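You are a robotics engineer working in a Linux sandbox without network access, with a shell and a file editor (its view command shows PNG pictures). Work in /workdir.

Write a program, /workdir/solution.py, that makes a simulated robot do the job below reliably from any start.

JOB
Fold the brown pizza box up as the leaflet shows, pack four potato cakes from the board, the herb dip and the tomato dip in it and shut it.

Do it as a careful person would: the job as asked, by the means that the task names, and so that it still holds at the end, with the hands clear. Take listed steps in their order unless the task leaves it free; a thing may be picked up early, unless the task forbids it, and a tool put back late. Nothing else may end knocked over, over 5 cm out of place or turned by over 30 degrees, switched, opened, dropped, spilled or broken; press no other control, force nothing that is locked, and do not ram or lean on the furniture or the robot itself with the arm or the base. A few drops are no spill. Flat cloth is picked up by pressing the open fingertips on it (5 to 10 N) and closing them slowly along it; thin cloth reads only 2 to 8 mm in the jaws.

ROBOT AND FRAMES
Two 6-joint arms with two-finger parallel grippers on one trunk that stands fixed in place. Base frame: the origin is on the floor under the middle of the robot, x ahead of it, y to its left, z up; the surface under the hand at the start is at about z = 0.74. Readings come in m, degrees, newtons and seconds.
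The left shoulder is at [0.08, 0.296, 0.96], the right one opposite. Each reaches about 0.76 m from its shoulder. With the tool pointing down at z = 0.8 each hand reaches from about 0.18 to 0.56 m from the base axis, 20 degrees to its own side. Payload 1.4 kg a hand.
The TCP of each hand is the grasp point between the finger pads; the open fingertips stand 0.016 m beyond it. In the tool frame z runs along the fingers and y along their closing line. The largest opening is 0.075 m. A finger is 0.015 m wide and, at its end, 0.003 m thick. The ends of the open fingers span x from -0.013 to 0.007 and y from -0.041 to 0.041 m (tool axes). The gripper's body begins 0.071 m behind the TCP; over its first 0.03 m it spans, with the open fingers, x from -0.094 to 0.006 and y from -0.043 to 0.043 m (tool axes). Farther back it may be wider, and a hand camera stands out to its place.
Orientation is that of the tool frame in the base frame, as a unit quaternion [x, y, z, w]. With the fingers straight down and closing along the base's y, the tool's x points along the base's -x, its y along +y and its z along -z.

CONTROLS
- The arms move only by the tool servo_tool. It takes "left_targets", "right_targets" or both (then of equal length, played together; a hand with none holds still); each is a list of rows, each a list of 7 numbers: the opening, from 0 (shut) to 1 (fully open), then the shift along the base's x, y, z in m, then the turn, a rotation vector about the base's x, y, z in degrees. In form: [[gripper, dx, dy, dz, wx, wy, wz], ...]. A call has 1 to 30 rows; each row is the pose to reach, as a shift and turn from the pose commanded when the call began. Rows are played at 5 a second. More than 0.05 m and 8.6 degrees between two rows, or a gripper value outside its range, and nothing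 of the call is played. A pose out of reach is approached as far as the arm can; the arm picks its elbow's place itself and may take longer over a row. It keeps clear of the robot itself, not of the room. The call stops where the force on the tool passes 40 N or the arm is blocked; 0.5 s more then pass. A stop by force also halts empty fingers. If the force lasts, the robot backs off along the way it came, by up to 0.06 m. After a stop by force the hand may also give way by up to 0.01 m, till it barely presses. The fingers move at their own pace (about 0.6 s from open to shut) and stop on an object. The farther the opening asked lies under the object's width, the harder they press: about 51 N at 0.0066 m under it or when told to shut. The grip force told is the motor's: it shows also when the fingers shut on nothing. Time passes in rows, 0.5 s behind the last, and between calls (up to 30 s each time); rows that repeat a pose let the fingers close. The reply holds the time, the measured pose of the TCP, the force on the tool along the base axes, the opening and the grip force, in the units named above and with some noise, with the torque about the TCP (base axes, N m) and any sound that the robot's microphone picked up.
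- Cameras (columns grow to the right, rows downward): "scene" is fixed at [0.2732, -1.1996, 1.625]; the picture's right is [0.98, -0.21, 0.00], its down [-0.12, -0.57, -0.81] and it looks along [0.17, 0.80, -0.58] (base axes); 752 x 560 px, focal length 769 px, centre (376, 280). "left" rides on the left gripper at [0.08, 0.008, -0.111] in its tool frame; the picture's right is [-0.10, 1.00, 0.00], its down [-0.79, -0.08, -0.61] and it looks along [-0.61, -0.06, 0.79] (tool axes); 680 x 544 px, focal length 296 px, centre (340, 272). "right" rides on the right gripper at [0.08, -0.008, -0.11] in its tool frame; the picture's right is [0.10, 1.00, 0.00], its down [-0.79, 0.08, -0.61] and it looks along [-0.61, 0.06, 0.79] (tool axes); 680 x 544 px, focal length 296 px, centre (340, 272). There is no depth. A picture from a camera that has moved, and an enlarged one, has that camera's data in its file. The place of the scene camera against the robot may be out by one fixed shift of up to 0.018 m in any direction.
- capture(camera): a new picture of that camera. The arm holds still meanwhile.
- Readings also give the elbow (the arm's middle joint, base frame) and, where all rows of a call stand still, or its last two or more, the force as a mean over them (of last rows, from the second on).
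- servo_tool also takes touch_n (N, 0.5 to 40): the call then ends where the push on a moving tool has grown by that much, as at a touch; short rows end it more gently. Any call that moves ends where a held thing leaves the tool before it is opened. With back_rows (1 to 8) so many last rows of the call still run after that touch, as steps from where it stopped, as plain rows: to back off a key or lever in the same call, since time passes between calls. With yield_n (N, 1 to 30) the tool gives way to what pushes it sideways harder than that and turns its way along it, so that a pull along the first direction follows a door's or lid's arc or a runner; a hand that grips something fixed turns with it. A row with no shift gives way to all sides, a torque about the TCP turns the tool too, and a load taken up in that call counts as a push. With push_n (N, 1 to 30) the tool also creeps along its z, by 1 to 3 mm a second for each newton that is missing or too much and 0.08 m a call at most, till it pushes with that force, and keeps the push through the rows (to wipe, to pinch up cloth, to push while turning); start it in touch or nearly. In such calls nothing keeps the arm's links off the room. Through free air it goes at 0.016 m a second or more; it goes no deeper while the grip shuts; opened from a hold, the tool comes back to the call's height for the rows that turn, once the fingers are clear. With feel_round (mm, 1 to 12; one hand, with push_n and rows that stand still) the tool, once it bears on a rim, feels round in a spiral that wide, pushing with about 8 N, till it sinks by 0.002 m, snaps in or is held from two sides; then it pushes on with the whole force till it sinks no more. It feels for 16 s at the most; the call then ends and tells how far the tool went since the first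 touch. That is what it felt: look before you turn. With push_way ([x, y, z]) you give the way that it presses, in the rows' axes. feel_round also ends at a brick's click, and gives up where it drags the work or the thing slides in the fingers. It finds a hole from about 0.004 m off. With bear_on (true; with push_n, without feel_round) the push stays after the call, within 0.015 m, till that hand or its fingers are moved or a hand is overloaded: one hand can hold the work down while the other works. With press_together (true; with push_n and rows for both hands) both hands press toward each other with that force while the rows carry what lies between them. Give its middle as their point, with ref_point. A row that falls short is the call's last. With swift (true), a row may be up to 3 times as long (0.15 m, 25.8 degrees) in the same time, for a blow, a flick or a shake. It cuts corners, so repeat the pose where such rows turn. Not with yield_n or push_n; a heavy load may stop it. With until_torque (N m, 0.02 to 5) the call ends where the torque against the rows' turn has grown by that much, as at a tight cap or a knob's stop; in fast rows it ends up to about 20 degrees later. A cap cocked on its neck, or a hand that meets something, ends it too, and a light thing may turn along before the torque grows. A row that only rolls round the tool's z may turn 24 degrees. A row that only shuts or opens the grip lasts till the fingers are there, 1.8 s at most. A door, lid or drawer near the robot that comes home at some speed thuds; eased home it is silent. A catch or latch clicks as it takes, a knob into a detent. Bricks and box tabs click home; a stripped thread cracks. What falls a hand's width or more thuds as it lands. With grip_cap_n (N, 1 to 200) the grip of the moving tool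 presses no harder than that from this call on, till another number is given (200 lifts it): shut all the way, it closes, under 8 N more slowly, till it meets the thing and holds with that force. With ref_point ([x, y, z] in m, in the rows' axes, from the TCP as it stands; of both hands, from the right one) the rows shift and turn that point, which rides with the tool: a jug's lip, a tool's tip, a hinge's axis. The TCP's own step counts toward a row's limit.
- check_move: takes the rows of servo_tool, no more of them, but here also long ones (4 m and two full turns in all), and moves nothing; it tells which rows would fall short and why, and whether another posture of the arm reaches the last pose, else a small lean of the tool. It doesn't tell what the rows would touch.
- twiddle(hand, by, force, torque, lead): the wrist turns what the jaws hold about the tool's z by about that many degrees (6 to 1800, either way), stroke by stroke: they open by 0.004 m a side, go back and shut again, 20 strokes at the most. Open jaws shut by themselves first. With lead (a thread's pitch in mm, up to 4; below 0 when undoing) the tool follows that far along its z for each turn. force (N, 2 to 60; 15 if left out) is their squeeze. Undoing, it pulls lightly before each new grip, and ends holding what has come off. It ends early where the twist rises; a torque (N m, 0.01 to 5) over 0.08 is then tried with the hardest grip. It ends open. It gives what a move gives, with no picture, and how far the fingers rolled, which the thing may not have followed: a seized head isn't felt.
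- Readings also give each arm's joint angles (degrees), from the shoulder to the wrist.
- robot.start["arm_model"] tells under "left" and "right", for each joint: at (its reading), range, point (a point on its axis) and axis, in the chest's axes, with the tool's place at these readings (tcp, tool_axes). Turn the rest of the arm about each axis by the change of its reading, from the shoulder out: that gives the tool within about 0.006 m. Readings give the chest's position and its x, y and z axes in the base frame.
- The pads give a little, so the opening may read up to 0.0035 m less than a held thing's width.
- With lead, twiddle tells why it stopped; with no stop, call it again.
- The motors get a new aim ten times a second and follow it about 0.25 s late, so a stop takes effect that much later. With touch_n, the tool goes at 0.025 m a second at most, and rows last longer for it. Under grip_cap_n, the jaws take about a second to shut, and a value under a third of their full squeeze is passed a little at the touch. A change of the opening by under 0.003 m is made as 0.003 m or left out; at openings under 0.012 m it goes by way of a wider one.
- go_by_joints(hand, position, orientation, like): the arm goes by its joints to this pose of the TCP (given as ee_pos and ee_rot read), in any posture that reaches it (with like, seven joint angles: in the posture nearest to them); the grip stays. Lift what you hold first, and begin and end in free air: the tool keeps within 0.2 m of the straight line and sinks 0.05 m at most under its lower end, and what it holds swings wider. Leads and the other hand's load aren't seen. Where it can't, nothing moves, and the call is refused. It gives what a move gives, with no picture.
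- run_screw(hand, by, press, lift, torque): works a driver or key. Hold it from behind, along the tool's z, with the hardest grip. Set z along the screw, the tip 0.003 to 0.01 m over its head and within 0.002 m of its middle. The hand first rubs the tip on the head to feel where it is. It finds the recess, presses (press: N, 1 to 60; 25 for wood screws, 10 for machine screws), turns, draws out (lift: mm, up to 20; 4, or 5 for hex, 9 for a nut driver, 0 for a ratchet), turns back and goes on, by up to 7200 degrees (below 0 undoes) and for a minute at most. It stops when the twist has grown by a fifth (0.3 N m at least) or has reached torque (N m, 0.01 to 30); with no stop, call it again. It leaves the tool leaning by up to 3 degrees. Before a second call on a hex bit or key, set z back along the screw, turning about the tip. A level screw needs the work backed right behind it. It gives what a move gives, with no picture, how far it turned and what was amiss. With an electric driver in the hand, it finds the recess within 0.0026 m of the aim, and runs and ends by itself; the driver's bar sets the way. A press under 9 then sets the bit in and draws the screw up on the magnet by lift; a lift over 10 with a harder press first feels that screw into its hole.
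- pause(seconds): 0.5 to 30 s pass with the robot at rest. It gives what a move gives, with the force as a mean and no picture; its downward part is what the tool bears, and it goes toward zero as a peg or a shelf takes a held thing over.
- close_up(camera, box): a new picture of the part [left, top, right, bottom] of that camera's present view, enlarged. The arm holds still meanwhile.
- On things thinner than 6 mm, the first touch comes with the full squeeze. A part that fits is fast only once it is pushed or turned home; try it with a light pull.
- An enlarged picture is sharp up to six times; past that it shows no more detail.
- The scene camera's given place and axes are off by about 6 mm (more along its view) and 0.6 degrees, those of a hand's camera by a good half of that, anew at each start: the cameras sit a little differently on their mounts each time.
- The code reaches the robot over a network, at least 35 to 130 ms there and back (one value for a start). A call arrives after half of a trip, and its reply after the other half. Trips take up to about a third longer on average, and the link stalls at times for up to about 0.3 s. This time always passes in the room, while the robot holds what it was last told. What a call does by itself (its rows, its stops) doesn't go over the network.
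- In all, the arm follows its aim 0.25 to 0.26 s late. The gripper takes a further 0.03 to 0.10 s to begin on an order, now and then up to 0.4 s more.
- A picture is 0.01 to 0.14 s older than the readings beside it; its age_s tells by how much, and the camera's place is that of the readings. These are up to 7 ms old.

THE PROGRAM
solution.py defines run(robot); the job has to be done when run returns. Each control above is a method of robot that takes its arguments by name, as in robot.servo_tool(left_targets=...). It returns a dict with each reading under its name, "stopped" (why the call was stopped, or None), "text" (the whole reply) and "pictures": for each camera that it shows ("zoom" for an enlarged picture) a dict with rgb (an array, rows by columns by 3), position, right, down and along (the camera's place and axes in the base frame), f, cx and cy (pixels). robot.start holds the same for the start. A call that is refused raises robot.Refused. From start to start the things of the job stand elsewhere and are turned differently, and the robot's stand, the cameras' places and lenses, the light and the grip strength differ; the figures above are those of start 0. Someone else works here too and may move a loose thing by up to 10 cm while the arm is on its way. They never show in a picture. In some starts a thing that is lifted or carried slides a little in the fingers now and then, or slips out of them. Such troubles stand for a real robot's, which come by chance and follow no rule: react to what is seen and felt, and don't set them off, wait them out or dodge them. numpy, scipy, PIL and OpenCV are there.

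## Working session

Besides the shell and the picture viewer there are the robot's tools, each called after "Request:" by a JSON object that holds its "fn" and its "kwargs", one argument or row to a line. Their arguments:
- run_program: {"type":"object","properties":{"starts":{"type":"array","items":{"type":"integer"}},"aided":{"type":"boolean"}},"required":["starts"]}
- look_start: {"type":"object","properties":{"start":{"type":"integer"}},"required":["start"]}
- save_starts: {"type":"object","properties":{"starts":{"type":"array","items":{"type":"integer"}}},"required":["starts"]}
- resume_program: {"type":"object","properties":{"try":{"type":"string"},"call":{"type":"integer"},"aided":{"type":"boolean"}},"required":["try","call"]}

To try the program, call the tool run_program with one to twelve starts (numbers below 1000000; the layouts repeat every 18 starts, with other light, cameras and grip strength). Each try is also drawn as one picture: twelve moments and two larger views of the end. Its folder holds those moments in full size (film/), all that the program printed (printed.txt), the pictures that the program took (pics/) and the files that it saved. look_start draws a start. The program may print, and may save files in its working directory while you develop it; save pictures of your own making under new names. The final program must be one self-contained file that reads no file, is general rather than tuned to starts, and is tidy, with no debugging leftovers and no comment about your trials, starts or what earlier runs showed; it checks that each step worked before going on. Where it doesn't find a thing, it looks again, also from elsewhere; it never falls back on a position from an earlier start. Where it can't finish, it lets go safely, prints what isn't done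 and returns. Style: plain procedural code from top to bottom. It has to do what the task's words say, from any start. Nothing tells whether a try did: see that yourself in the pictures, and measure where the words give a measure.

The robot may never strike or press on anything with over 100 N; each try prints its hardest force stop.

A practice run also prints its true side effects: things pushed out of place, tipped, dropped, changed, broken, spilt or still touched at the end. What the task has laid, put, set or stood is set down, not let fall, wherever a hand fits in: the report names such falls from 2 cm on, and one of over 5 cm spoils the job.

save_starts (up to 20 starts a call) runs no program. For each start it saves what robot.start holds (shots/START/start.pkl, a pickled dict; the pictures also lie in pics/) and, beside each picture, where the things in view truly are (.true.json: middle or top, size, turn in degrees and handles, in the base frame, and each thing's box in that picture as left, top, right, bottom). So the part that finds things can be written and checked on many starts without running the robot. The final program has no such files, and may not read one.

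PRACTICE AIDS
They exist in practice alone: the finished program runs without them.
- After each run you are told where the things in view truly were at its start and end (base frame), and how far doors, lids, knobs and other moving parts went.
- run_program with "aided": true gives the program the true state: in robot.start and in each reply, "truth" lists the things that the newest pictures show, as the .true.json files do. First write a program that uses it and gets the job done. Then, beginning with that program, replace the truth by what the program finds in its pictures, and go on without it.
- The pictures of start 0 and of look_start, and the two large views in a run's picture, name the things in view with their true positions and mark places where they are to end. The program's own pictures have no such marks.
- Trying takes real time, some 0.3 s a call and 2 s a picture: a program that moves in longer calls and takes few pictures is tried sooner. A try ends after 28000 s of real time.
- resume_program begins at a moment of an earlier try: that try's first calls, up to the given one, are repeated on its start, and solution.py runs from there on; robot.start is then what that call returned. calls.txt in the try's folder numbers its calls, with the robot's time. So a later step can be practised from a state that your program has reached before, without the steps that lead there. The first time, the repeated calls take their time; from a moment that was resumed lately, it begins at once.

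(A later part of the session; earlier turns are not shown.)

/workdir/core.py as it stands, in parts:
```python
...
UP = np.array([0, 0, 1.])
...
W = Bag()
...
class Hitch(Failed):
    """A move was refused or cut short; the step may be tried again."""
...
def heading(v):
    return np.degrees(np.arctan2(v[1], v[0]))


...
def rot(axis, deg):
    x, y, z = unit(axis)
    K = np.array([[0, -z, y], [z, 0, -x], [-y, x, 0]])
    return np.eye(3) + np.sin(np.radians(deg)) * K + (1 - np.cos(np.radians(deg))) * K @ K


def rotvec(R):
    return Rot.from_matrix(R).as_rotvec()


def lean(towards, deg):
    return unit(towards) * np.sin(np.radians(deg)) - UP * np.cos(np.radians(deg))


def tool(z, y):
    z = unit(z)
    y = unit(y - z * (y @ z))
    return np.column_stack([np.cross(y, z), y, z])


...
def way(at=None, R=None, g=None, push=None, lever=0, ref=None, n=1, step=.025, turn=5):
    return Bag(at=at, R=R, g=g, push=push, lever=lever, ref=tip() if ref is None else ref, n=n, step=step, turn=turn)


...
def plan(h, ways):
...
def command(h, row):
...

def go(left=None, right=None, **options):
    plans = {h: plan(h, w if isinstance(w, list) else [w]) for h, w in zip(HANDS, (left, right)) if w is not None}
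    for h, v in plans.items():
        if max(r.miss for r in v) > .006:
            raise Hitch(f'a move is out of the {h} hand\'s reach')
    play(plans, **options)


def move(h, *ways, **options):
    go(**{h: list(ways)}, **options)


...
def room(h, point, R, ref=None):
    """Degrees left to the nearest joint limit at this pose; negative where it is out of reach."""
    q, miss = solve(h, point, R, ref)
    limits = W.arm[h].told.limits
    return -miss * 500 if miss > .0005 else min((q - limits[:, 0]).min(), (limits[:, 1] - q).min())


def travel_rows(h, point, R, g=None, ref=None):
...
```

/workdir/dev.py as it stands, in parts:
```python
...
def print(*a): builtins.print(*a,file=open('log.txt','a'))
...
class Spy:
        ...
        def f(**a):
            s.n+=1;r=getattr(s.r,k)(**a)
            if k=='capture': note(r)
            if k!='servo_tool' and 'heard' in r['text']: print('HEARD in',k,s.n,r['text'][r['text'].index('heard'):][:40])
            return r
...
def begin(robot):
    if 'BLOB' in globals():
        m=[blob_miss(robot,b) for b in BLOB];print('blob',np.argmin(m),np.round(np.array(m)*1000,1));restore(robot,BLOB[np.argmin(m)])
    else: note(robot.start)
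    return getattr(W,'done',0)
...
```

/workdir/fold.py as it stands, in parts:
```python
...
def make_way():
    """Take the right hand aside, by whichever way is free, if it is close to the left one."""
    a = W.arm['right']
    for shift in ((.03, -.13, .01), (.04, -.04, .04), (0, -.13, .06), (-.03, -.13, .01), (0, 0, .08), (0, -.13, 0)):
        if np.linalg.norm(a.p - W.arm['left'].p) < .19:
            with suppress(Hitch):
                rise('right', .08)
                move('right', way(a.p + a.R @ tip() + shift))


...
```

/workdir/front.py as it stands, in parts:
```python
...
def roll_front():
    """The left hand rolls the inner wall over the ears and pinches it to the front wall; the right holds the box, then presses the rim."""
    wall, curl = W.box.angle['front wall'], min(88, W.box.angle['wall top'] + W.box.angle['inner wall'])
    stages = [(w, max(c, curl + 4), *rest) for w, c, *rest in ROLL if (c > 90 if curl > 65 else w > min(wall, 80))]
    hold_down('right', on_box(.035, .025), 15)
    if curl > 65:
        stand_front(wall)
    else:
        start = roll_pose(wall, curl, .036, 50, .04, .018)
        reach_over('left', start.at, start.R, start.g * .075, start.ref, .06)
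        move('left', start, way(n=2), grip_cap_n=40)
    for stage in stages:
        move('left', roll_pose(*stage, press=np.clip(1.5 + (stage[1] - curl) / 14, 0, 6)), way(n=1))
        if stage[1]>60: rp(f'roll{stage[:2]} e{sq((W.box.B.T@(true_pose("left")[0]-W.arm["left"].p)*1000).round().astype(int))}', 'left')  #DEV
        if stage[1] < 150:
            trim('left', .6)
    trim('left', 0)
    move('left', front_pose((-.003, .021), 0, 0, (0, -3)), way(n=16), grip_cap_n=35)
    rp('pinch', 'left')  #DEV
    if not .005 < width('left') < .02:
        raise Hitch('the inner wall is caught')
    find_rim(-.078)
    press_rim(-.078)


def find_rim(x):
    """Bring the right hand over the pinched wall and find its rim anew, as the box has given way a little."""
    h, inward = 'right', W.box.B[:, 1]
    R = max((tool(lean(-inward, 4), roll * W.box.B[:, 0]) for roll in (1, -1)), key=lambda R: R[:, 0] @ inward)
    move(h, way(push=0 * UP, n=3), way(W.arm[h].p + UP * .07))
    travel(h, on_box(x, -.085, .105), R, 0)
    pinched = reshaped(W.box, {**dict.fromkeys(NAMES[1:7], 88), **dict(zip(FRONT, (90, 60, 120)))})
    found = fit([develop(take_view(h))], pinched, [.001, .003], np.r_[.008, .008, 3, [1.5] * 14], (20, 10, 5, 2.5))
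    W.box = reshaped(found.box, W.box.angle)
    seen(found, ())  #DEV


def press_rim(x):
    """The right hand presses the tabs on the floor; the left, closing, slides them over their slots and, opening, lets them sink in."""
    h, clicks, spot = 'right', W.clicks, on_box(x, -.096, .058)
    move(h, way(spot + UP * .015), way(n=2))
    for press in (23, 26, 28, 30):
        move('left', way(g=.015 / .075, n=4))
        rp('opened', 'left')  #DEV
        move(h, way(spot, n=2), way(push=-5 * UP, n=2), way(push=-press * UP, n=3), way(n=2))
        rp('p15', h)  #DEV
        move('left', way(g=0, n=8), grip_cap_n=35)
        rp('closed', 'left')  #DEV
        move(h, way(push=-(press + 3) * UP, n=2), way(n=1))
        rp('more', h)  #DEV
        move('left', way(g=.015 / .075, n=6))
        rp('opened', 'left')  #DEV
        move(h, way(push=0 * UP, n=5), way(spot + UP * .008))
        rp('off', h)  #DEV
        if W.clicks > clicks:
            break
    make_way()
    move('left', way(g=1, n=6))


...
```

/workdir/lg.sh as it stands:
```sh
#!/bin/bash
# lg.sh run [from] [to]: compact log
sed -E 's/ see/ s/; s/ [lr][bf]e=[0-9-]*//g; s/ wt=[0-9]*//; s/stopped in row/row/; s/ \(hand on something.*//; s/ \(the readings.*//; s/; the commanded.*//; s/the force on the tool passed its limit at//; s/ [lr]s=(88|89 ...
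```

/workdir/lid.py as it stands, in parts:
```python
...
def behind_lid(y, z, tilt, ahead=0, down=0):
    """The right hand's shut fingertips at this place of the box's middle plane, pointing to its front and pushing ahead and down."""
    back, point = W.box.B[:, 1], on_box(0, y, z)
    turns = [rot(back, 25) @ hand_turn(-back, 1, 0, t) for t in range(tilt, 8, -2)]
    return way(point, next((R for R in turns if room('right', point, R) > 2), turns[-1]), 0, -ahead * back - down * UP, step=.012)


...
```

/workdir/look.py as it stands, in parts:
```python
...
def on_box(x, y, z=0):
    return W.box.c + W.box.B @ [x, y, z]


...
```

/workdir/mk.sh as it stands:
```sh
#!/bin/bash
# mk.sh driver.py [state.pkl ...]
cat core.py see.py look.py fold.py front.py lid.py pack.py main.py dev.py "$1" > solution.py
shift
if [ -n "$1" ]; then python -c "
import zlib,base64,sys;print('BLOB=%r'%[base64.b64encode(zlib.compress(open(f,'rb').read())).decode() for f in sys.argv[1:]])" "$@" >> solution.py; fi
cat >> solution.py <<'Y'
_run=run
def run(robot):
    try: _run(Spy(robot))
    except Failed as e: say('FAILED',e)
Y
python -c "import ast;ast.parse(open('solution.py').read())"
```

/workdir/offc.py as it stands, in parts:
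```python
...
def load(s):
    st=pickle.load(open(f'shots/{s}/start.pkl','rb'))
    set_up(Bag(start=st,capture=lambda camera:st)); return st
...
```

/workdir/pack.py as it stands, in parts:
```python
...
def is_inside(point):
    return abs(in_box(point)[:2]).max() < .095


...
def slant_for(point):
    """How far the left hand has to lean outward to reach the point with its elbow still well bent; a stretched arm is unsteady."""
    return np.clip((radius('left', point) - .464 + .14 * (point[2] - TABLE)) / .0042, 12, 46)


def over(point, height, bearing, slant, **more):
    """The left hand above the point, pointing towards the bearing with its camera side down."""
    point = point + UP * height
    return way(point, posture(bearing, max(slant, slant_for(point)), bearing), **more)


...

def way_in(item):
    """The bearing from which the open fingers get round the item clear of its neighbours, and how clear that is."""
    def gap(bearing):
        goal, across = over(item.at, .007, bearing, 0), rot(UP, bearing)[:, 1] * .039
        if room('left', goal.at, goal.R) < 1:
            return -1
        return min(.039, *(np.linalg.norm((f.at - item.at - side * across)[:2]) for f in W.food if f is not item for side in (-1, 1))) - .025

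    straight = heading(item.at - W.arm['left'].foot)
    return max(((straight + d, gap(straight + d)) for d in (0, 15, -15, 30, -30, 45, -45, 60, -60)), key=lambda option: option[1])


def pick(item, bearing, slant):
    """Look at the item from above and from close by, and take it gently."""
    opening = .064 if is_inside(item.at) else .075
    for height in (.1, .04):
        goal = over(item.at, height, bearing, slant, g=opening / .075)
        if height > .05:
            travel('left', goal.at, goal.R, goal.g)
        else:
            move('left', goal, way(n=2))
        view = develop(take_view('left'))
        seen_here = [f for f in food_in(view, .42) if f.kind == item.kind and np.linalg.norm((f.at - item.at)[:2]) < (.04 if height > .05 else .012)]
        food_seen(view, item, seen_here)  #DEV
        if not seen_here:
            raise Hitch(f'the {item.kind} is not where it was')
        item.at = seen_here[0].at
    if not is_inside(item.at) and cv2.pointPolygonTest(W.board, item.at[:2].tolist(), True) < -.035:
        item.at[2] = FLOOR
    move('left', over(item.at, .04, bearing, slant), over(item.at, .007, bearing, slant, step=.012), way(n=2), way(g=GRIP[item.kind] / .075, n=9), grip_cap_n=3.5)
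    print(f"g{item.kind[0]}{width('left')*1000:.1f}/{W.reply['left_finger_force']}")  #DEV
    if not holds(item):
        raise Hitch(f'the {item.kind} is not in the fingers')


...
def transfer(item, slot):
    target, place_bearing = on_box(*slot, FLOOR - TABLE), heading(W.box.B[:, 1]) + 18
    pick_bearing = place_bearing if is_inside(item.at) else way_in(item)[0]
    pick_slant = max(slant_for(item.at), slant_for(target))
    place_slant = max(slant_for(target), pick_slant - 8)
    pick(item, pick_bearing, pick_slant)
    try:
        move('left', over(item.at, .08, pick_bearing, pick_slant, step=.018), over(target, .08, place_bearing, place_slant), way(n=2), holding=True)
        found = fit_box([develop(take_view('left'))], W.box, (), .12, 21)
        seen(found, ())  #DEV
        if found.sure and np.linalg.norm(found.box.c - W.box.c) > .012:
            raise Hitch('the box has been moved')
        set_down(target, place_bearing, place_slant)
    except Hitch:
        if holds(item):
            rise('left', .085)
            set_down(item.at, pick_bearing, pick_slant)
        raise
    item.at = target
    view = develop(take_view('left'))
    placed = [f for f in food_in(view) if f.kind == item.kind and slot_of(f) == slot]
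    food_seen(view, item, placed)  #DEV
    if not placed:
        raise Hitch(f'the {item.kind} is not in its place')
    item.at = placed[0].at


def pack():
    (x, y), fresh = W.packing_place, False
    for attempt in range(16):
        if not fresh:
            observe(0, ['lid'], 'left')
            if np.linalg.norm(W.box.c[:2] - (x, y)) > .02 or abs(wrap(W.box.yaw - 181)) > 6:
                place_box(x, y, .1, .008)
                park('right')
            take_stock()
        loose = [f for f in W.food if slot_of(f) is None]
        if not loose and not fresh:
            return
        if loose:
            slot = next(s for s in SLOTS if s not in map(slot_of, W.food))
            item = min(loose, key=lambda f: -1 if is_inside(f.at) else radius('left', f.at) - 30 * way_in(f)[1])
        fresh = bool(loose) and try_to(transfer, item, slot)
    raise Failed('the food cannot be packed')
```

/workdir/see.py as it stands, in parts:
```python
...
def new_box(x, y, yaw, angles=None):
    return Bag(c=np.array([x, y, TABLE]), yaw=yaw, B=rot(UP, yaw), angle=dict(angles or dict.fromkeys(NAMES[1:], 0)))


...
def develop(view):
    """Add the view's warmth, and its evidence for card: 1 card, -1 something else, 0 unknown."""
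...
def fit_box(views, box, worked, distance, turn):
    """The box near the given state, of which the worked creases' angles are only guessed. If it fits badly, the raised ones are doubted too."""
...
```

```bash
cd /workdir; ./lg2.sh 119
```

```text
== 119_start20
<elbow surveyl 33> <edge 0.272> <stock 3 c34,-395:91 c-53,-400:89 c35,-482:80 c-50,-486:64 h-55,-310:76 t32,-307:64> |79
 . iw=4 iw=16 iw=24 ns=16 . ns=29 ns=41 . ns=63 . ns=76 . ns=81 . fs=8 fs=24 . fs=39 . fs=72 fs=88 |453
 ffe=88 . fbe=79 . nfe=89 . nbe=81 |565
 . fw=34 iw=33 . [674:3,-1,1.1 74/123] {heard: click, click']} <rim19s> fw=93 |704
 . nw=0 nw=12 nw=24 nw=37 nw=68 nw=95 . fw=13 fw=23 . fw=37 . fw=67 . fw=94 . f=16 f=30 f=41 . f=50 |1056
 . l=-3 bw=34 |1108
 l=-1 bw=33 <stock 3 c-60,-268:91 c-146,-270:88 c-61,-354:80 c-146,-354:65 h-145,-180:77 t-57,-179:77> <gc42.0/3.6> [1137:-3,-6,-0.1 85/90] <gc42.0/3.7> [1155:-1,-85,0.4 45/77] <gt44.6/3.9> . <gc43.4/3.6> . <gc44.4/2.9> . <gh45.1/3.8> . l=-1 bw=32 <stock 1 c41,0:88 c-31,-54:85 c41,58:81 c-33,55:70 h41,-57:93 t-33,1:84> |1246
  l=89 bw=89 |1281

== 119_start21
<elbow surveyl 33> <edge 0.288> <stock 3 c48,-435:95 c100,-366:91 c-23,-385:88 c27,-319:56 h-4,-507:62 t-73,-457:81> |79
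 . . iw=17 iw=31 ns=4  <HITCH lift_stroke row 15 (right):  40 N (the readings are from after the stop)> ns=19 .  <HITCH lift_stroke row 14 (right):  40 N (the readings are from after the stop)> ns=28 . ns=66  ns=73 . ns=80 . ns=83 . fs=7 . fs=23 fs=43 . fs=89 |454
 ffe=86 . fbe=80 . nfe=90 nbe=82 |554
 . fw=34 iw=37 .   [671:1,2,0.3 81/134] <HITCH roll_front right row 7: the arm would meet the other arm; short by 0.004 m and 0.0 degree> fw=50 wt=49 iw=58 [728:3,3,0.6 95/155] <HITCH roll_front right row 7: the arm would meet the other arm; short by 0.008 m and 1.0 degree> fw=50 wt=54 iw=52 [784:0,2,0.3 92/139] <HITCH roll_front right row 7: the arm would meet the other arm; short by 0.004 m and 0.0 degree> fw=51 wt=52 iw=55 [840:1,1,0.3 89/142] <HITCH roll_front right row 1: the arm would meet the other arm; short by 0.005 m and 1.0 degree> fw=52 wt=48 iw=66 . [914:0,2,0.5 83/134] <HITCH roll_front right row 2: the arm would meet the other arm; short by 0.007 m and 1.0 degree> fw=51 wt=49 iw=65
== 119_start22
<elbow surveyl 33> <edge 0.332> <stock 3 c94,-381:83 c176,-351:83 c144,-270:73 c63,-302:70 h229,-238:83 t259,-320:84> |79
 . . . iw=18 iw=30 ns=5 ns=20 ns=30 . ns=64 . ns=77 . ns=80 ns=83 . fs=6 fs=9 . fs=30 . fs=68 fs=88 |457
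 ffe=89 . fbe=81 . nfe=89 nbe=82 |557
 . iw=36 fw=42 .  [671:-1,-1,0.5 76/128] <HITCH roll_front right row 7: the arm would meet the other arm; short by 0.008 m and 1.0 degree> iw=52 fw=49 wt=54 [728:-1,0,0.9 82/134] <HITCH roll_front right row 2: the arm would meet the other arm; short by 0.005 m and 1.0 degree> iw=69 fw=51 wt=43 . [802:-1,1,0.4 88/130] <HITCH roll_front right row 1: the arm would meet the other arm; short by 0.005 m and 1.0 degree> iw=67 fw=51 wt=45 [862:-1,2,0.7 86/132] <HITCH roll_front right row 1: the arm would meet the other arm; short by 0.005 m and 1.0 degree> iw=69 fw=51 wt=44 [922:-1,0,0.7 84/135] <HITCH roll_front right row 1: the arm would meet the other arm; short by 0.005 m and 1.0 degree> iw=67 fw=51 wt=45
== 119_start23
<elbow surveyl 33> <edge 0.284> <stock 3 c44,-366:96 c-40,-385:90 c28,-281:83 c-55,-299:81 h63,-453:70 t-21,-469:58> |79
 . . iw=18 iw=30 ns=16 . ns=29 ns=66 ns=77 . ns=77 . ns=89(83) [309:-6,-3,-0.6 314/379] . fs=8 fs=27 . fs=72 fs=87 |413
 . ffe=89 . fbe=78 . nfe=90 nbe=82 |529
 fw=37 iw=37 .  [629:1,0,-0.6 81/138] <HITCH roll_front right row 7: the arm would meet the other arm; short by 0.01 m and 1.0 degrees> wt=53 fw=50 iw=52 [686:0,2,-0.2 88/137] <HITCH roll_front right row 7: the arm would meet the other arm; short by 0.009 m and 1.0 degree> wt=53 fw=50 iw=52 [742:0,2,-0.3 87/134] <HITCH roll_front right row 7: the arm would meet the other arm; short by 0.01 m and 1.0 degrees> wt=48 fw=51 iw=57 . [812:0,3,0.2 85/131] {right hand out of reach, approached as f} <HITCH roll_front a move fell short> fw=51 wt=52 iw=59 [871:3,2,0.5 104/163] <HITCH roll_front right row 1: the arm would meet the other arm; short by 0.005 m and 1.0 degree> wt=52 fw=51 iw=59
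== 119_start25
<elbow surveyl 33> <edge 0.328> <stock 3 c87,-326:93 c-8,-400:79 c1,-315:77 c81,-411:62 h177,-337:95 t168,-421:69> |79
 . . iw=5 . iw=15 iw=26 ns=17 ns=29 . ns=40 ns=67 . ns=79 . ns=83 . fs=11 . fs=28 . fs=44 . fs=89 |467
 ffe=85 . fbe=82 . nfe=88 nbe=82 |567
 . fw=36 iw=34 . [678:1,3,0.1 84/125] <HITCH roll_front right row 1: the arm would meet the other arm; short by 0.005 m and 1.0 degree> fw=52 wt=49 iw=56 [738:1,2,0.1 84/136] {right hand out of reach, approached as f} <HITCH roll_front a move fell short> fw=52 iw=71 wt=45 [797:2,1,0.3 73/125] <HITCH roll_front right row 7: the arm would meet the other arm; short by 0.004 m and 0.0 degree> fw=52 iw=67 wt=47 . [867:1,3,0.1 78/129] <HITCH roll_front right row 2: the arm would meet the other arm; short by 0.007 m and 1.0 degree> fw=53 wt=45 iw=70 [927:1,0,0.7 82/131] <HITCH roll_front right row 1: the arm would meet the other arm; short by 0.005 m and 1.0 degree> fw=53 iw=72 wt=43
== 119_start28
<elbow surveyl 33> <edge 0.232> <stock 3 c187,-411:91 c227,-333:88 c110,-376:85 c150,-298:76 h187,-214:83 t265,-254:78> |79
 . . iw=10 iw=23 ns=14 ns=25 .  <HITCH lift_stroke row 12 (right):  40 N (the readings are from after the stop)> ns=28 . ns=67  ns=75 . ns=80 . ns=82 . fs=9 fs=30 . fs=73 fs=88 |449
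 . ffe=86 . fbe=79 . nfe=90 nbe=82 |565
 iw=30 fw=38 .  [666:2,1,-0.6 80/128] <HITCH roll_front right row 1: the arm would meet the other arm; short by 0.005 m and 1.0 degree> iw=67 fw=51 wt=44 [727:2,2,-0.6 91/139] <HITCH roll_front right row 7: the arm would meet the other arm; short by 0.005 m and 1.0 degree> iw=65 wt=45 fw=52 [783:1,2,-0.2 83/130] <HITCH roll_front right row 1: the arm would meet the other arm; short by 0.005 m and 1.0 degree> iw=67 fw=52 wt=44 [843:1,2,0.4 88/133] <HITCH roll_front right row 7: the arm would meet the other arm; short by 0.005 m and 1.0 degree> fw=52 wt=43 iw=68 . [913:1,3,-0.7 88/135] <HITCH roll_front right row 7: the arm would meet the other arm; short by 0.004 m and 0.0 degree> iw=67 fw=51 wt=44
== 119_start30
<elbow surveyl 33> <edge 0.268> <stock 3 c53,-415:90 c134,-380:90 c17,-338:80 c96,-304:78 h178,-266:87 t213,-344:90> |79
 . iw=3 . iw=17 iw=27 ns=15 ns=29 . ns=38 . ns=65  ns=74 . ns=80 . ns=82 . fs=12 fs=30 . fs=43 . fs=89 |466
 ffe=86 . fbe=79 . nfe=88 nbe=84 |566
 . fw=36 iw=34 .  [681:2,1,-0.5 72/115] <HITCH roll_front right row 2: the arm would meet the other arm; short by 0.007 m and 1.0 degree> wt=47 iw=63 fw=51 [742:1,3,0.3 87/125] <HITCH roll_front right row 1: the arm would meet the other arm; short by 0.005 m and 1.0 degree> fw=50 wt=46 iw=65 [802:1,3,0.4 78/127] <HITCH roll_front right row 1: the arm would meet the other arm; short by 0.005 m and 1.0 degree> wt=47 iw=63 fw=51 [862:1,2,0.0 79/127] <HITCH roll_front right row 2: the arm would meet the other arm; short by 0.005 m and 1.0 degree> wt=44 fw=52 iw=66 [922:0,2,-0.5 81/127] <HITCH roll_front right row 2: the arm would meet the other arm; short by 0.005 m and 1.0 degree> fw=52 wt=45 iw=65
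== 119_start32
<elbow surveyl 33> <edge 0.28> <stock 3 c93,-492:91 c9,-512:91 c-7,-427:82 c79,-404:71 h-25,-337:63 t59,-320:70> |79
 . iw=6 iw=17 iw=28 ns=18 . ns=30 ns=39 . ns=65  ns=77 . ns=82 . fs=11 . fs=28 . fs=43 . fs=88 |444
 ffe=88 . fbe=80 . nfe=90 nbe=82 |544
 fw=39 iw=34 . [642:2,2,-0.4 79/131] {heard: click, click']} <rim19s> fw=94 [672:1,5,-0.3 312/364] |672
 . nw=16 nw=31 nw=37 nw=67 nw=95 . fw=13 fw=24 fw=33(41) . fw=69 fw=94 . f=17 f=31 f=71 |948
 . l=-1 bw=32 |998
 l=-1 bw=32 <stock 3 c-107,-342:92 c-193,-350:91 c-197,-264:82 c-108,-252:66 h-202,-172:64 t-116,-167:70> <gc43.6/3.0> [1027:4,-94,3.3 34/119] <gc43.5/3.2> [1045:0,-94,-0.6 42/148] <gc41.9/3.6> . <gt44.8/5.0> [1081:2,62,-0.4 50/56] <gc41.9/3.6> . <gh44.5/3.5> . l=0 bw=31 <stock 1 c41,59:79 c-30,-51:72 c-32,2:67 c-34,59:61 h43,-55:91 t44,5:87> |1136
   <HITCH close_lid right row 2: the arm would meet the robot's body; short by 0.011 m and 3.0 degr> l=90 bw=90 |1176

== 119_start33
<elbow surveyl 33> <edge 0.232> <stock 3 c201,-430:95 c252,-359:92 c129,-383:90 c183,-313:62 h231,-237:82 t301,-287:73> |142
 . . iw=15 iw=29  <HITCH lift_stroke row 16 (right):  40 N (the readings are from after the stop)> ns=1 .  <HITCH lift_stroke row 17 (right):  40 N (the readings are from after the stop)> ns=0 . ns=15 ns=27  <HITCH lift_stroke row 14 (right):  40 N (the readings are from after the stop)> ns=30 ns=59 ns=75 . ns=81 . fs=11 . fs=27 . fs=57 . fs=88 |539
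 ffe=88 fbe=79 nfe=90 . nbe=82 |621
 . fw=39 iw=35 .  [736:1,-1,0.2 78/114] <HITCH roll_front right row 2: the arm would meet the other arm; short by 0.003 m and 0.0 degree> fw=51 wt=44 iw=66 [797:-1,1,0.7 79/128] <HITCH roll_front right row 3: the arm would meet the other arm; short by 0.003 m and 0.0 degree> fw=52 wt=45 iw=66 [857:-1,0,1.1 82/126] <HITCH roll_front right row 2: the arm would meet the other arm; short by 0.006 m and 1.0 degree> fw=51 wt=43 iw=68 [917:-1,1,0.2 88/130] <HITCH roll_front right row 1: the arm would meet the other arm; short by 0.005 m and 1.0 degree> fw=52 wt=44 iw=67 [977:-1,1,0.5 84/127] <HITCH roll_front right row 1: the arm would meet the other arm; short by 0.005 m and 1.0 degree> fw=51 wt=44 iw=68
== 119_start34
<elbow surveyl 33> <edge 0.184> <stock 3 c90,-398:90 c90,-313:83 c175,-404:68 c176,-319:57 h1,-397:67 t3,-312:67> |79
 . iw=1 iw=16 iw=29 . ns=19 ns=30 ns=67 ns=78 . ns=80 . ns=82 . fs=8 . fs=23 . fs=39 . fs=73 fs=87 |469
 ffe=92 . fbe=79 . nfe=90 . nbe=84 |581
 . iw=33 fw=37 .  [695:3,0,-0.4 78/122] {heard: click, click']} <rim20s> fw=93 [726:3,5,-0.9 268/293] |726
 . nw=8 nw=23 nw=37 nw=68 nw=93 . fw=4 fw=10 . fw=27 . fw=42 fw=68 . fw=93 . f=6 f=16 f=30 f=71 |1060
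 . l=-1 bw=32 |1112
 l=-1 bw=32 <stock 3 c-39,-268:88 c-25,-184:82 c44,-289:69 c59,-205:56 h-127,-251:76 t-110,-168:67> <HITCH transfer left row 3: the arm would meet the robot's body; short by 0.016 m and 0.0 degree> l=-1 bw=32 <stock 3 c-40,-269:88 c-25,-184:81 c43,-289:69 c58,-206:57 h-127,-252:73 t-111,-169:66> <HITCH transfer left row 3: the arm would meet the robot's body; short by 0.015 m and 0.0 degree> bw=31 l=0 <stock 3 c-40,-268:88 c-26,-184:82 c43,-289:69 c58,-206:57 h-128,-251:76 t-111,-168:67> <HITCH transfer left row 3: the arm would meet the robot's body; short by 0.015 m and 0.0 degree> bw=31 l=0 <stock 3 c-38,-268:89 c-24,-184:82 c44,-289:69 c59,-205:56 h-126,-252:78 t-109,-168:68> <HITCH transfer left row 3: the arm would meet the robot's body; short by 0.016 m and 0.0 degree> bw=30 l=1 <stock 3 c-39,-267:88 c-25,-182:82 c44,-287:69 c59,-204:57 h-127,-250:77 t-110,-167:66> <HITCH transfer left row 3: the arm would meet the robot's body; short by 0.015 m and 0.0 degree> bw=32 l=-1 <stock 3 c-39,-268:89 c-25,-184:82 c43,-289:69 c58,-205:57 h-127,-252:77 t-110,-169:68> <HITCH transfer left row 3: the arm would meet the robot's body; short by 0.016 m and 0.0 degree> . l=-0 bw=31 <stock 3 c-40,-267:89 c-26,-182:82 c43,-288:69 c58,-205:57 h-128,-250:73 t-111,-167:68> <HITCH transfer left row 3: the arm would meet the robot's body; short by 0.016 m and 0.0 degree> bw=31 l=0 <stock 3 c-39,-267:88 c-25,-182:82 c43,-288:69 c58,-204:57 h-127,-251:76 t-110,-167:66> <HITCH transfer left row 3: the arm would meet the robot's body; short by 0.016 m and 0.0 degree> bw=32 l=-1 <stock 3 c-39,-269:89 c-25,-184:81 c43,-289:69 c58,-205:57 h-127,-253:74 t-110,-169:67> <HITCH transfer left row 3: the arm would meet the robot's body; short by 0.016 m and 0.0 degree> . l=-0 bw=31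 <stock 3 c-40,-268:89 c-25,-183:82 c43,-288:69 c58,-204:56 h-127,-250:73 t-110,-168:68> <HITCH transfer left row 3: the arm would meet the robot's body; short by 0.016 m and 0.0 degree> l=1 bw=31 <stock 3 c-40,-267:88 c-25,-183:82 c43,-288:69 c58,-204:56 h-127,-251:76 t-111,-168:68> <HITCH transfer left row 3: the arm would meet the robot's body; short by 0.016 m and 0.0 degree> . bw=32 l=-1 <stock 3 c-39,-268:89 c-25,-183:82 c44,-289:69 c59,-205:57 h-126,-251:76 t-110,-168:68> <HITCH transfer left row 3: the arm would meet the robot's body; short by 0.017 m and 0.0 degree> bw=32 l=-1 <stock 3 c-39,-268:88 c-25,-184:82 c44,-289:69 c58,-205:57 h-127,-252:77 t-110,-168:67> <HITCH transfer left row 3: the arm would meet the robot's body; short by 0.016 m and 0.0 degree> . l=-0 bw=31 <stock 3 c-40,-268:89 c-25,-183:82 c43,-288:68 c58,-205:56 h-127,-251:79 t-110,-167:66> <HITCH transfer left row 3: the arm would meet the robot's body; short by 0.016 m and 0.0 degree> bw=31 l=-0 <stock 3 c-40,-269:89 c-26,-184:82 c43,-289:69 c58,-205:57 h-128,-252:73 t-111,-169:68> <HITCH transfer left row 3: the arm would meet the robot's body; short by 0.016 m and 0.0 degree> l=-1 bw=31 <stock 3 c-40,-268:89 c-26,-183:82 c43,-288:69 c58,-205:57 h-128,-251:76 t-111,-168:67> <HITCH transfer left row 3: the arm would meet the robot's body; short by 0.016 m and 0.0 degree>
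```

```bash
cd /workdir && python - <<'P'
s=open('core.py').read()
s=s.replace('''def go(left=None''','''def allowed(h, rows):
    """Whether the robot would follow these planned rows; nothing moves."""
    a, kept = W.arm[h], dict(vars(W.arm[h]))
    poses = [command(h, row) for row in rows][::-(len(rows) // 30 + 1)][::-1]
    vars(a).update(kept)
    targets = [[a.g, *(p - a.sent[0]), *np.degrees(rotvec(R @ a.sent[1].T))] for p, R in poses]
    return max(r.miss for r in rows) < .002 and 'short' not in W.robot.check_move(**{h + '_targets': targets})['text']


def go(left=None''')
open('core.py','w').write(s)
P
cat > e15.py <<'X'
def run(robot):
    begin(robot)
    inward=W.box.B[:,1];near=W.box.B[:,0]
    for x in (-.078,-.088):
      for li in (4,10,16):
        out=[]
        for back in (0,7,14):
            R=max((tool(rot(inward,-back)@lean(-inward,li),roll*near) for roll in (1,-1)),key=lambda R:R[:,0]@inward)
            spot=on_box(x,-.096,.058);best=0
            for press in (20,26,32,38,44):
                if allowed('right',plan('right',[way(spot+UP*.03,R),way(spot),way(push=-press*UP,n=4)])): best=press
                else: break
            out.append((back,best,round(room('right',spot,R)),round(R[:,2]@near,2)))
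        print(x,li,out)
X
./mk.sh e15.py runs/119_start23/st629.pkl; grep -n "HITCH" runs/119_start32/log.txt | cut -c1-250; tail -12 runs/119_start32/calls.txt | head -3; grep -B3 -A3 "HITCH close" runs/119_start32/log.txt | cut -c1-150
```

```text
84:HITCH close_lid right hand would fall short: row 2, 3, 4, 5, 6, 7, 8 (row 2: the arm would meet the robot's body; short by 0.011 m and 3.0 degrees; no clear posture r
1170 1715.9 s go_by_joints
1171 1716.0 s check_move
1172 1718.5 s servo_tool
MARK packing 1136 1674
1701 EXTRA ['stopped in row 5 (left hand): the held thing left the tool; the commanded pose is now the measured one']
1704 EXTRA ['stopped in row 4 (left hand): the held thing left the tool; the commanded pose is now the measured one']
HITCH close_lid right hand would fall short: row 2, 3, 4, 5, 6, 7, 8 (row 2: the arm would meet the robot's body; short by 0.011 m and 3.0 degrees; no
1723 see1176 @340,-137,183 d0,2,-0.7 454/516 l=90 bw=90 | bw=88 fw=90 lf=86
MARK shutting the box 1176 1723
The box is folded, packed and shut.
```

Request:
{"fn": "resume_program", "kwargs": {
  "try": "119_start23",
  "call": 629,
  "aided": true
}}

```text
start 23: the program ran to its end; ended at 968 s after 31 calls; force stops 0; side effects: cake box front is still touched; cake box inner is still touched; picture: runs/120_start23/film.png
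truly, at the start (base frame, m): brown pizza box middle [0.463, -0.121, 0.741], turned 173.0 degrees; potato cake middle [0.554, 0.168, 0.758], turned -106.0 degrees; brown pizza box inside top [0.463, -0.123, 0.743], turned 173.0 degrees; potato cake middle [0.468, 0.16, 0.758], turned -176.0 degrees; potato cake middle [0.463, 0.247, 0.758], turned -36.0 degrees; potato cake middle [0.549, 0.256, 0.758], turned 34.0 degrees; herb dip middle [0.455, 0.338, 0.761], turned 4.0 degrees; tomato dip middle [0.541, 0.344, 0.761], turned 4.0 degrees; brown pizza box right side middle [0.342, -0.107, 0.741], turned to 0.0 degrees (shut 90.0, open 0.0); brown pizza box right front ear middle [0.357, 0.019, 0.741], turned to -0.0 degrees (shut 90.0, open 0.0); brown pizza box right back ear middle [0.327, -0.233, 0.741], turned to 0.0 degrees (shut 90.0, open 0.0); brown pizza box front wall middle [0.478, 0.005, 0.741], turned to -0.0 degrees (shut 90.0, open 0.0); brown pizza box wall top middle [0.481, 0.034, 0.741], turned to -0.0 degrees (shut 90.0, open 0.0); brown pizza box inner wall middle [0.485, 0.062, 0.741], turned to 0.0 degrees (shut 90.0, open 0.0); brown pizza box back wall middle [0.448, -0.248, 0.741], turned to -0.0 degrees (shut 90.0, open 0.0); brown pizza box right lid wing middle [0.322, -0.359, 0.741], turned to 0.0 degrees (shut 90.0, open 0.0)
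truly, at the end (base frame, m): brown pizza box middle [0.387, -0.189, 0.741], turned -178.0 degrees; potato cake middle [0.554, 0.168, 0.758], turned -106.0 degrees; brown pizza box inside top [0.387, -0.191, 0.743], turned -178.0 degrees; potato cake middle [0.468, 0.16, 0.758], turned -176.0 degrees; potato cake middle [0.463, 0.247, 0.758], turned -36.0 degrees; potato cake middle [0.549, 0.256, 0.758], turned 34.0 degrees; herb dip middle [0.455, 0.338, 0.761], turned 4.0 degrees; tomato dip middle [0.541, 0.344, 0.761], turned 4.0 degrees; brown pizza box right front ear middle [0.316, -0.093, 0.768], turned to 90.0 degrees (shut 90.0, open 0.0); brown pizza box inner wall middle [0.384, -0.094, 0.771], turned to 120.8 degrees (shut 90.0, open 0.0); brown pizza box front wall middle [0.384, -0.088, 0.767], turned to 90.5 degrees (shut 90.0, open 0.0); brown pizza box wall top middle [0.384, -0.091, 0.794], turned to 58.5 degrees (shut 90.0, open 0.0); brown pizza box left front ear middle [0.452, -0.089, 0.768], turned to 90.0 degrees (shut 90.0, open 0.0); brown pizza box right side middle [0.289, -0.192, 0.767], turned to 87.9 degrees (shut 90.0, open 0.0); brown pizza box left side middle [0.484, -0.186, 0.767], turned to 87.9 degrees (shut 90.0, open 0.0); brown pizza box left back ear middle [0.459, -0.288, 0.768], turned to 85.1 degrees (shut 90.0, open 0.0)
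truly, parts that move: brown pizza box right side turns from 90 (shut) to 0 (open) degrees: 0 at the start, 0 to 128.6 on the way, 87.9 at the end; brown pizza box right front ear turns from 90 (shut) to 0 (open) degrees: -0 at the start, -1.3 to 164.2 on the way, 90 at the end; brown pizza box right back ear turns from 90 (shut) to 0 (open) degrees: 0 at the start, -1.3 to 162.9 on the way, 88.4 at the end; brown pizza box front wall turns from 90 (shut) to 0 (open) degrees: -0 at the start, -1 to 90.6 on the way, 90.5 at the end; brown pizza box wall top turns from 90 (shut) to 0 (open) degrees: -0 at the start, -0 to 58.5 on the way, 58.5 at the end; brown pizza box inner wall turns from 90 (shut) to 0 (open) degrees: 0 at the start, 0 to 122.3 on the way, 120.8 at the end; brown pizza box back wall turns from 90 (shut) to 0 (open) degrees: -0 at the start, -0.6 to 0.5 on the way, 0 at the end; brown pizza box right lid wing turns from 90 (shut) to 0 (open) degrees: 0 at the start, 0 to 0.1 on the way, 0.1 at the end
```

```bash
cd /workdir; cat runs/120*/log.txt | sed 's/np.float64//g'; sed -n 1136,1181p runs/119_start32/calls.txt | awk '{printf "%s:%s:%s ",$1,$2,substr($4,1,1)}'
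```

```text
blob 0 [0.8]
-0.078 4 [(0, 20, 28, (-0.0)), (7, 0, 15, (0.12)), (14, 0, -8, (0.24))]
-0.078 10 [(0, 26, 33, (-0.0)), (7, 20, 21, (0.12)), (14, 0, 5, (0.24))]
-0.078 16 [(0, 38, 38, (-0.0)), (7, 26, 25, (0.12)), (14, 0, 12, (0.23))]
-0.088 4 [(0, 0, 26, (-0.0)), (7, 0, 12, (0.12)), (14, 0, -39, (0.24))]
-0.088 10 [(0, 26, 31, (-0.0)), (7, 0, 18, (0.12)), (14, 0, 0, (0.24))]
-0.088 16 [(0, 32, 36, (-0.0)), (7, 26, 23, (0.12)), (14, 0, 8, (0.23))]
1136:1674.6:c 1137:1674.9:c 1138:1677.3:s 1139:1677.4:c 1140:1682.0:s 1141:1682.0:c 1142:1685.2:s 1143:1685.3:c 1144:1690.7:s 1145:1690.8:c 1146:1693.0:s 1147:1693.0:c 1148:1695.8:s 1149:1695.9:c 1150:1699.3:s 1151:1699.4:c 1152:1701.3:s 1153:1701.4:c 1154:1702.3:s 1155:1702.4:c 1156:1704.1:s 1157:1704.2:c 1158:1706.2:s 1159:1706.3:c 1160:1708.0:s 1161:1708.1:c 1162:1710.5:s 1163:1710.6:c 1164:1710.7:c 1165:1712.0:s 1166:1712.1:c 1167:1713.3:s 1168:1713.3:c 1169:1715.1:s 1170:1715.9:g 1171:1716.0:c 1172:1718.5:s 1173:1718.6:c 1174:1718.7:c 1175:1722.7:s 1176:1722.8:c 1177:1723.6:c 1178:1728.6:s 1179:1729.4:g 1180:1729.4:c 1181:1732.4:s 
```

```bash
cd /workdir && python - <<'P'
s=open('front.py').read()
s=s.replace("lean(-inward, 4)","lean(-inward, 18)").replace("find_rim(-.078)","find_rim(-.075)").replace("press_rim(-.078)","press_rim(-.075)")
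s=s.replace('''        move(h, way(push=-(press + 3) * UP, n=2), way(n=1))
''','''        with suppress(Hitch):
            move(h, way(push=-(press + 3) * UP, n=2), way(n=1))
''')
open('front.py','w').write(s)
s=open('pack.py').read()
a=s.index('def way_in');b=s.index('def pick(')
s=s[:a]+'''def ways_in(item):
    """How clear of its neighbours the open fingers get round the item, and from which bearing; the clearest first."""
    def gap(bearing):
        goal, across = over(item.at, .007, bearing, 0), rot(UP, bearing)[:, 1] * .039
        if room('left', goal.at, goal.R) < 1:
            return -1
        return min(.039, *(np.linalg.norm((f.at - item.at - side * across)[:2]) for f in W.food if f is not item for side in (-1, 1))) - .025

    straight = heading(item.at - W.arm['left'].foot)
    return sorted(((gap(straight + d), straight + d) for d in (0, 15, -15, 30, -30, 45, -45, 60, -60, 75, -75)), key=lambda option: -option[0])


def free_bearing(item, slant):
    """The clearest bearing for taking the item at which the arm keeps off the robot's body."""
    for gap, bearing in ways_in(item):
        goal = over(item.at, 0, bearing, slant)
        print('  try', round(gap * 1000), round(bearing), round(slant), item.at[:2]) if LOUD[0] else 0  #DEV
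        if room('left', goal.at, goal.R) > 1 and allowed('left', travel_rows('left', goal.at, goal.R)):
            return bearing
    raise Hitch(f'the {item.kind} cannot be reached')


'''+s[b:]
s=s.replace('''    pick_bearing = place_bearing if is_inside(item.at) else way_in(item)[0]
    pick_slant = max(slant_for(item.at), slant_for(target))
''','''    pick_slant = max(slant_for(item.at), slant_for(target))
    pick_bearing = place_bearing if is_inside(item.at) else free_bearing(item, pick_slant)
''').replace("30 * way_in(f)[1]","30 * ways_in(f)[0][0]")
open('pack.py','w').write(s)
P
cat > e16.py <<'X'
HIDE+=['ear','wall top','inner','side']
def loud(f):
    def g(*a):
        LOUD[0]=1
        try: return f(*a)
        finally: LOUD[0]=0
    g.__name__=f.__name__
    return g
free_bearing=loud(free_bearing)
X
./mk.sh e16.py runs/119_start34/st1112.pkl
```

```text
(no output)
```

Request:
{"fn": "resume_program", "kwargs": {
  "try": "119_start34",
  "call": 1112,
  "aided": true
}}

```text
start 34: the program ran to its end; ended at 2024 s after 212 calls; force stops 0; side effects: none; picture: runs/121_start34/film.png
truly, at the start (base frame, m): brown pizza box middle [0.386, -0.291, 0.741], turned 171.0 degrees; potato cake middle [0.356, 0.113, 0.758], turned -140.0 degrees; brown pizza box inside top [0.386, -0.293, 0.743], turned 171.0 degrees; potato cake middle [0.271, 0.13, 0.758], turned 80.0 degrees; potato cake middle [0.344, 0.028, 0.758], turned -70.0 degrees; potato cake middle [0.257, 0.045, 0.758], turned 150.0 degrees; herb dip middle [0.446, 0.098, 0.761], turned -100.0 degrees; tomato dip middle [0.43, 0.013, 0.761], turned -100.0 degrees; brown pizza box right side middle [0.265, -0.273, 0.741], turned to 0.0 degrees (shut 90.0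, open 0.0); brown pizza box right front ear middle [0.284, -0.147, 0.741], turned to -0.0 degrees (shut 90.0, open 0.0); brown pizza box front wall middle [0.405, -0.165, 0.741], turned to -0.0 degrees (shut 90.0, open 0.0); brown pizza box wall top middle [0.409, -0.137, 0.741], turned to -0.0 degrees (shut 90.0, open 0.0); board middle [0.352, 0.072, 0.744], turned -100.0 degrees; brown pizza box inner wall middle [0.414, -0.109, 0.741], turned to 0.0 degrees (shut 90.0, open 0.0); brown pizza box right back ear middle [0.247, -0.398, 0.741], turned to 0.0 degrees (shut 90.0, open 0.0); brown pizza box back wall middle [0.367, -0.417, 0.741], turned to -0.0 degrees (shut 90.0, open 0.0)
truly, at the end (base frame, m): brown pizza box middle [0.328, -0.148, 0.741], turned -176.0 degrees; brown pizza box back wall middle [0.336, -0.25, 0.767], turned to 87.6 degrees (shut 90.0, open 0.0); board middle [0.352, 0.072, 0.744], turned -100.0 degrees; brown pizza box right lid wing middle [0.237, -0.159, 0.769], turned to 90.7 degrees (shut 90.0, open 0.0); brown pizza box lid middle [0.329, -0.155, 0.789], turned to 94.3 degrees (shut 90.0, open 0.0); brown pizza box right side middle [0.232, -0.155, 0.767], turned to 89.9 degrees (shut 90.0, open 0.0); brown pizza box wall top middle [0.321, -0.05, 0.793], turned to 80.9 degrees (shut 90.0, open 0.0)
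truly, parts that move: brown pizza box right side turns from 90 (shut) to 0 (open) degrees: 0 at the start, 0 to 128 on the way, 89.9 at the end; brown pizza box right front ear turns from 90 (shut) to 0 (open) degrees: -0 at the start, -0.5 to 162.6 on the way, 89.6 at the end; brown pizza box front wall turns from 90 (shut) to 0 (open) degrees: -0 at the start, -0.4 to 90.6 on the way, 89.5 at the end; brown pizza box wall top turns from 90 (shut) to 0 (open) degrees: -0 at the start, -0 to 83.8 on the way, 80.9 at the end; brown pizza box inner wall turns from 90 (shut) to 0 (open) degrees: 0 at the start, -1 to 121.6 on the way, 98.2 at the end; brown pizza box right back ear turns from 90 (shut) to 0 (open) degrees: 0 at the start, -0.2 to 161.9 on the way, 89.5 at the end; brown pizza box back wall turns from 90 (shut) to 0 (open) degrees: -0 at the start, -0.5 to 90.5 on the way, 87.6 at the end; brown pizza box left side turns from 90 (shut) to 0 (open) degrees: 0 at the start, 0 to 145.7 on the way, 89.6 at the end
packing 1281; box 1319;
```

```bash
cd /workdir; W=170 ./lg.sh 121 1 70
```

```text
blob 0 [0.6]
1749 s1118 @323,-159,180 d1,1,-0.3 310/356 l=-0 bw=32 | lf=71
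stock 3 c-38,-268:89 c-24,-183:82 c44,-288:69 c59,-205:56 h-126,-251:78 t-109,-168:67
  try 14 -38 31 [0.278 0.129]
  try 14 -23 31 [0.278 0.129]
  try 14 -53 31 [0.278 0.129]
gc41.8/3.6
1786 s1144 @326,-261,184 d4,-101,3.9 33/123 | bw=32 lf=71
  try 14 -51 23 [0.263 0.046]
gc41.2/3.9
1812 s1163 @321,-257,180 d-1,-97,-0.4 39/135 | bw=32 lf=71
  try 14 -32 20 [0.361 0.109]
gc41.8/3.1
1838 s1182 @322,-160,180 d0,0,-0.5 99/105 | lf=71
  try 14 -44 12 [0.346 0.024]
gc41.2/4.8
1862 s1201 @322,-160,180 d0,0,-0.2 62/66 | lf=71
  try 14 -28 12 [0.449 0.092]
  food 1215 herb dip box -127,-250 err 39,36 NONE
HITCH transfer the herb dip is not where it was
1888 s1225 @322,-159,180 d0,1,-0.4 293/344 bw=31 l=-0 | lf=71
stock 1 c36,2:83 c37,57:75 c-33,1:72 c-37,58:61 h-89,-212:58 t-110,-164:59
  try 14 -35 12 [0.412 0.053]
gh44.6/5.1
1912 s1243 @322,-160,180 d0,0,-0.5 132/171 | lf=71
  try 14 -38 12 [0.432 0.005]
gt44.3/6.3
1936 s1262 @322,-160,180 d0,0,-0.6 125/150 | lf=71
1952 s1275 @323,-158,180 d1,2,-0.2 283/352 fs=91 bw=29 l=3 | lf=71
stock 1 c37,3:82 c38,58:74 c-32,5:72 c-36,60:61 h-32,-48:80 t41,-49:88
MARK packing 1281 1962
HITCH close_lid right hand would fall short: row 1, 2, 3, 4, 5, 6, 7, 8 (row 1: the arm would meet the robot's body; short by 0.005 m and 1.0 degrees; no clear postur
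2013 s1319 @328,-151,183 d1,3,-0.1 444/501 l=89 bw=90 | bw=88 l=94
MARK shutting the box 1319 2013
The box is folded, packed and shut.
```

```bash
cd /workdir && cat offc.py && python - <<'P'
s=open('lid.py').read()
s=s.replace('''    turns = [rot(back, 25) @ hand_turn''','''    slant = 25 if tilt > 30 else np.interp(W.box.c[0], (.33, .37), (13, 25))
    turns = [rot(back, slant) @ hand_turn''')
open('lid.py','w').write(s)
P
cat > t22.py <<'X'
exec(open('offc.py').read());load(0)
import pickle,glob
for bx,by in((.323,-.16),(.34,-.137),(.36,-.12),(.39,-.085)):
    W.box=new_box(bx,by,181)
    print(bx,[ (round(room('right',w.at,w.R)),round(np.degrees(np.arctan2(w.R[1,2],-w.R[2,2])))) for w in (behind_lid(*s) for s in ((.42,.19,20),(0,.102,30),(-.02,.075,30),(-.02,.056,25)))])
def views(f):
    V,box,gain,c,B,T=pickle.load(open(f,'rb'));W.gain=gain;out=[]
    for v in V:
        rgb=cv2.imdecode(v['rgb'],1);free=np.unpackbits(v['free'])[:rgb.shape[0]*rgb.shape[1]].reshape(rgb.shape[:2]).astype(np.float32)
        out.append(develop(Bag(camera=v['camera'],rgb=rgb,free=free,p=v['p'],R=v['R'],f=v['f'],centre=v['centre'])))
    return out,box,c,B
for r in ['119_start20','119_start32','121_start34','105_start6','105_start13','105_start15']:
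    out=[]
    for f in sorted(glob.glob(f'runs/{r}/vw*.pkl'),key=lambda f:int(f.split('vw')[1][:-4])):
        V=pickle.load(open(f,'rb'))[0]
        if len(V)==1 and V[0]['camera']=='left':
            v,box,c,B=views(f);st=pickle.load(open(f.replace('vw','st'),'rb'))[0];b=st['box']
            g=fit_box(v,b,(),.008,0)
            sh=[]
            for d in((.02,0),(0,.02),(0,-.02),(0,.05)):
                b2=new_box(*(b.c[:2]+d),b.yaw,b.angle);g2=fit_box(v,b2,(),.008,0);sh.append('%.0f'%(g2.share*10)+('m' if np.linalg.norm(g2.box.c-b2.c)>.012 else ''))
            out.append(f"{len(g.hits)}/{len(g.tried)} d{np.linalg.norm(g.box.c-b.c)*1000:.0f} [{','.join(sh)}]")
    print(r,*out,sep=' | ')
X
python t22.py
```

```text
import pickle,json,time,numpy as np
from PIL import Image
[exec(open(f+'.py').read(),globals()) for f in('core','see','look','fold','front','lid','pack','main')]
np.set_printoptions(precision=3,suppress=True,linewidth=200)
def load(s):
    st=pickle.load(open(f'shots/{s}/start.pkl','rb'))
    set_up(Bag(start=st,capture=lambda camera:st)); return st
def draw(view,box,edges=None,sc=1):
    im=cv2.resize(view.rgb,None,fx=sc,fy=sc,interpolation=cv2.INTER_CUBIC)
    fr=cv2.resize(view.free,None,fx=sc,fy=sc);im[fr<.5]=im[fr<.5]//2+np.array([0,60,0],np.uint8)
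    for P in panel_corners(box):
        if ((P-view.p)@view.R[:,2]).min()>.02: cv2.polylines(im,[np.round((project(view,(P[::2]+P[1::2])/2)*sc-.5)*16).astype(np.int32)],True,(0,0,255),1,cv2.LINE_AA,4)
    if edges is not None:
        for u in edges.pixel: cv2.circle(im,tuple(np.round((u*sc-.5)*16).astype(int)),20,(255,0,0),-1,cv2.LINE_AA,4)
    return im
def sheet(ims,cols,name='v/s.png'):
    h,w=max(i.shape[0] for i in ims),max(i.shape[1] for i in ims);S=np.zeros((h*-(-len(ims)//cols),w*cols,3),np.uint8)
    for k,i in enumerate(ims): S[k//cols*h:][:i.shape[0],k%cols*w:][:,:i.shape[1]]=i
    Image.fromarray(S).save(name)
def lv(d):
    v=Bag(**d);v.rgb=cv2.imdecode(d['rgb'],1);v.free=np.unpackbits(d['free'])[:v.rgb.shape[0]*v.rgb.shape[1]].reshape(v.rgb.shape[:2]).astype(np.float32);return develop(v)
def loadvw(f):
    vs,box,W.gain,c,B,truth=pickle.load(open(f,'rb'));return [lv(d) for d in vs],box,c,B,truth
import glob,os,re as _re
def replay(run,n):
    """state and original views of the observation that ended at call n"""
    caps=[int(l.split()[0]) for l in open(f'runs/{run}/calls.txt') if 'capture' in l]
    pics=sorted(glob.glob(f'runs/{run}/pics/*.png'),key=lambda f:int(os.path.basename(f).split('_')[0]));pics=pics[len(pics)-len(caps):]
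    d,g,tr,nv,_=pickle.load(open(f'runs/{run}/st{n}.pkl','rb'));vars(W).update(d);k=caps.index(n);vs=[]
    vw=pickle.load(open(f'runs/{run}/vw{n}.pkl','rb'))
    for f in pics[k+1-len(vw[0]):k+1]:
        j=json.load(open(f[:-3]+'json'));j['rgb']=np.array(Image.open(f).convert('RGB'));cam=f.split('_')[-1][:-4]
        W.robot=Bag(capture=lambda camera:{'pictures':{camera:j}});vs.append(develop(take_view(cam)))
    TN=lambda n:{'flap':'lid flap'}.get(n,n.replace('near','right').replace('far','left').replace('wing','lid wing'))
    T=new_box(*vw[3][:2],heading(vw[4][:,0])%360,{m:tr.get(TN(m),{}).get('now',0) for m in NAMES[1:]})
    return vs,T
def show(tag,f,T,names=()):
    b=getattr(f,'box',f);print(tag,((b.c-T.c)[:2]*1000).round(),round(b.yaw-T.yaw,1),*[f'{n}={b.angle[n]:.0f}({T.angle[n]:.0f})' for n in names],*([f'{len(f.hits)}/{len(f.tried)}'] if b is not f else []))
0.323 [(3, 17), (42, 31), (39, 31), (39, 26)]
0.34 [(3, 21), (43, 31), (41, 31), (41, 26)]
0.36 [(11, 22), (43, 32), (41, 32), (41, 27)]
0.39 [(19, 22), (49, 33), (48, 33), (49, 28)]
119_start20 | 83/89 d3 [9m,9m,9m,10m] | 55/56 d3 [10m,10m,8,4] | 94/96 d1 [10m,10m,10m,9m] | 55/56 d2 [10m,10,10,9] | 146/170 d1 [8m,9m,9m,10m] | 103/140 d0 [7m,9m,9m,5]
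119_start32 | 94/103 d3 [9m,9m,8m,9m] | 58/60 d3 [9m,10m,9m,2] | 97/103 d2 [9m,10m,9m,10m] | 62/69 d2 [9m,10,10,9] | 147/173 d2 [8m,8m,8m,9m] | 126/151 d2 [8m,7m,9m,5]
121_start34 | 109/115 d1 [9m,9m,9m,9m] | 58/61 d1 [10m,9m,9m,5] | 99/104 d2 [10m,10m,10m,10m] | 62/66 d1 [10m,10,10m,9] | 131/171 d1 [8m,9m,8m,9m] | 130/150 d0 [9m,7m,7m,5]
105_start6 | 92/96 d1 [10m,9m,9m,9m] | 58/60 d2 [9m,10m,9,6m] | 96/100 d2 [9m,10m,10m,10m] | 68/81 d1 [9m,10,9m,9] | 152/169 d1 [9m,9m,9m,8m] | 111/142 d1 [8m,7m,9m,5]
105_start13 | 91/97 d2 [10m,10m,10m,10m] | 57/58 d3 [10m,10m,8,4] | 88/90 d2 [10m,10m,10m,10m] | 59/59 d3 [9m,10,10,8] | 144/166 d3 [9m,9m,9m,10m] | 131/156 d1 [9m,6,8m,7]
105_start15 | 87/101 d2 [8m,9m,8m,7m] | 57/60 d1 [10m,10m,8,4] | 100/106 d1 [9m,9m,10m,10m] | 59/59 d2 [9m,10,7,8] | 148/172 d1 [9m,8m,8m,9m] | 111/151 d1 [7m,8m,10m,6]
```

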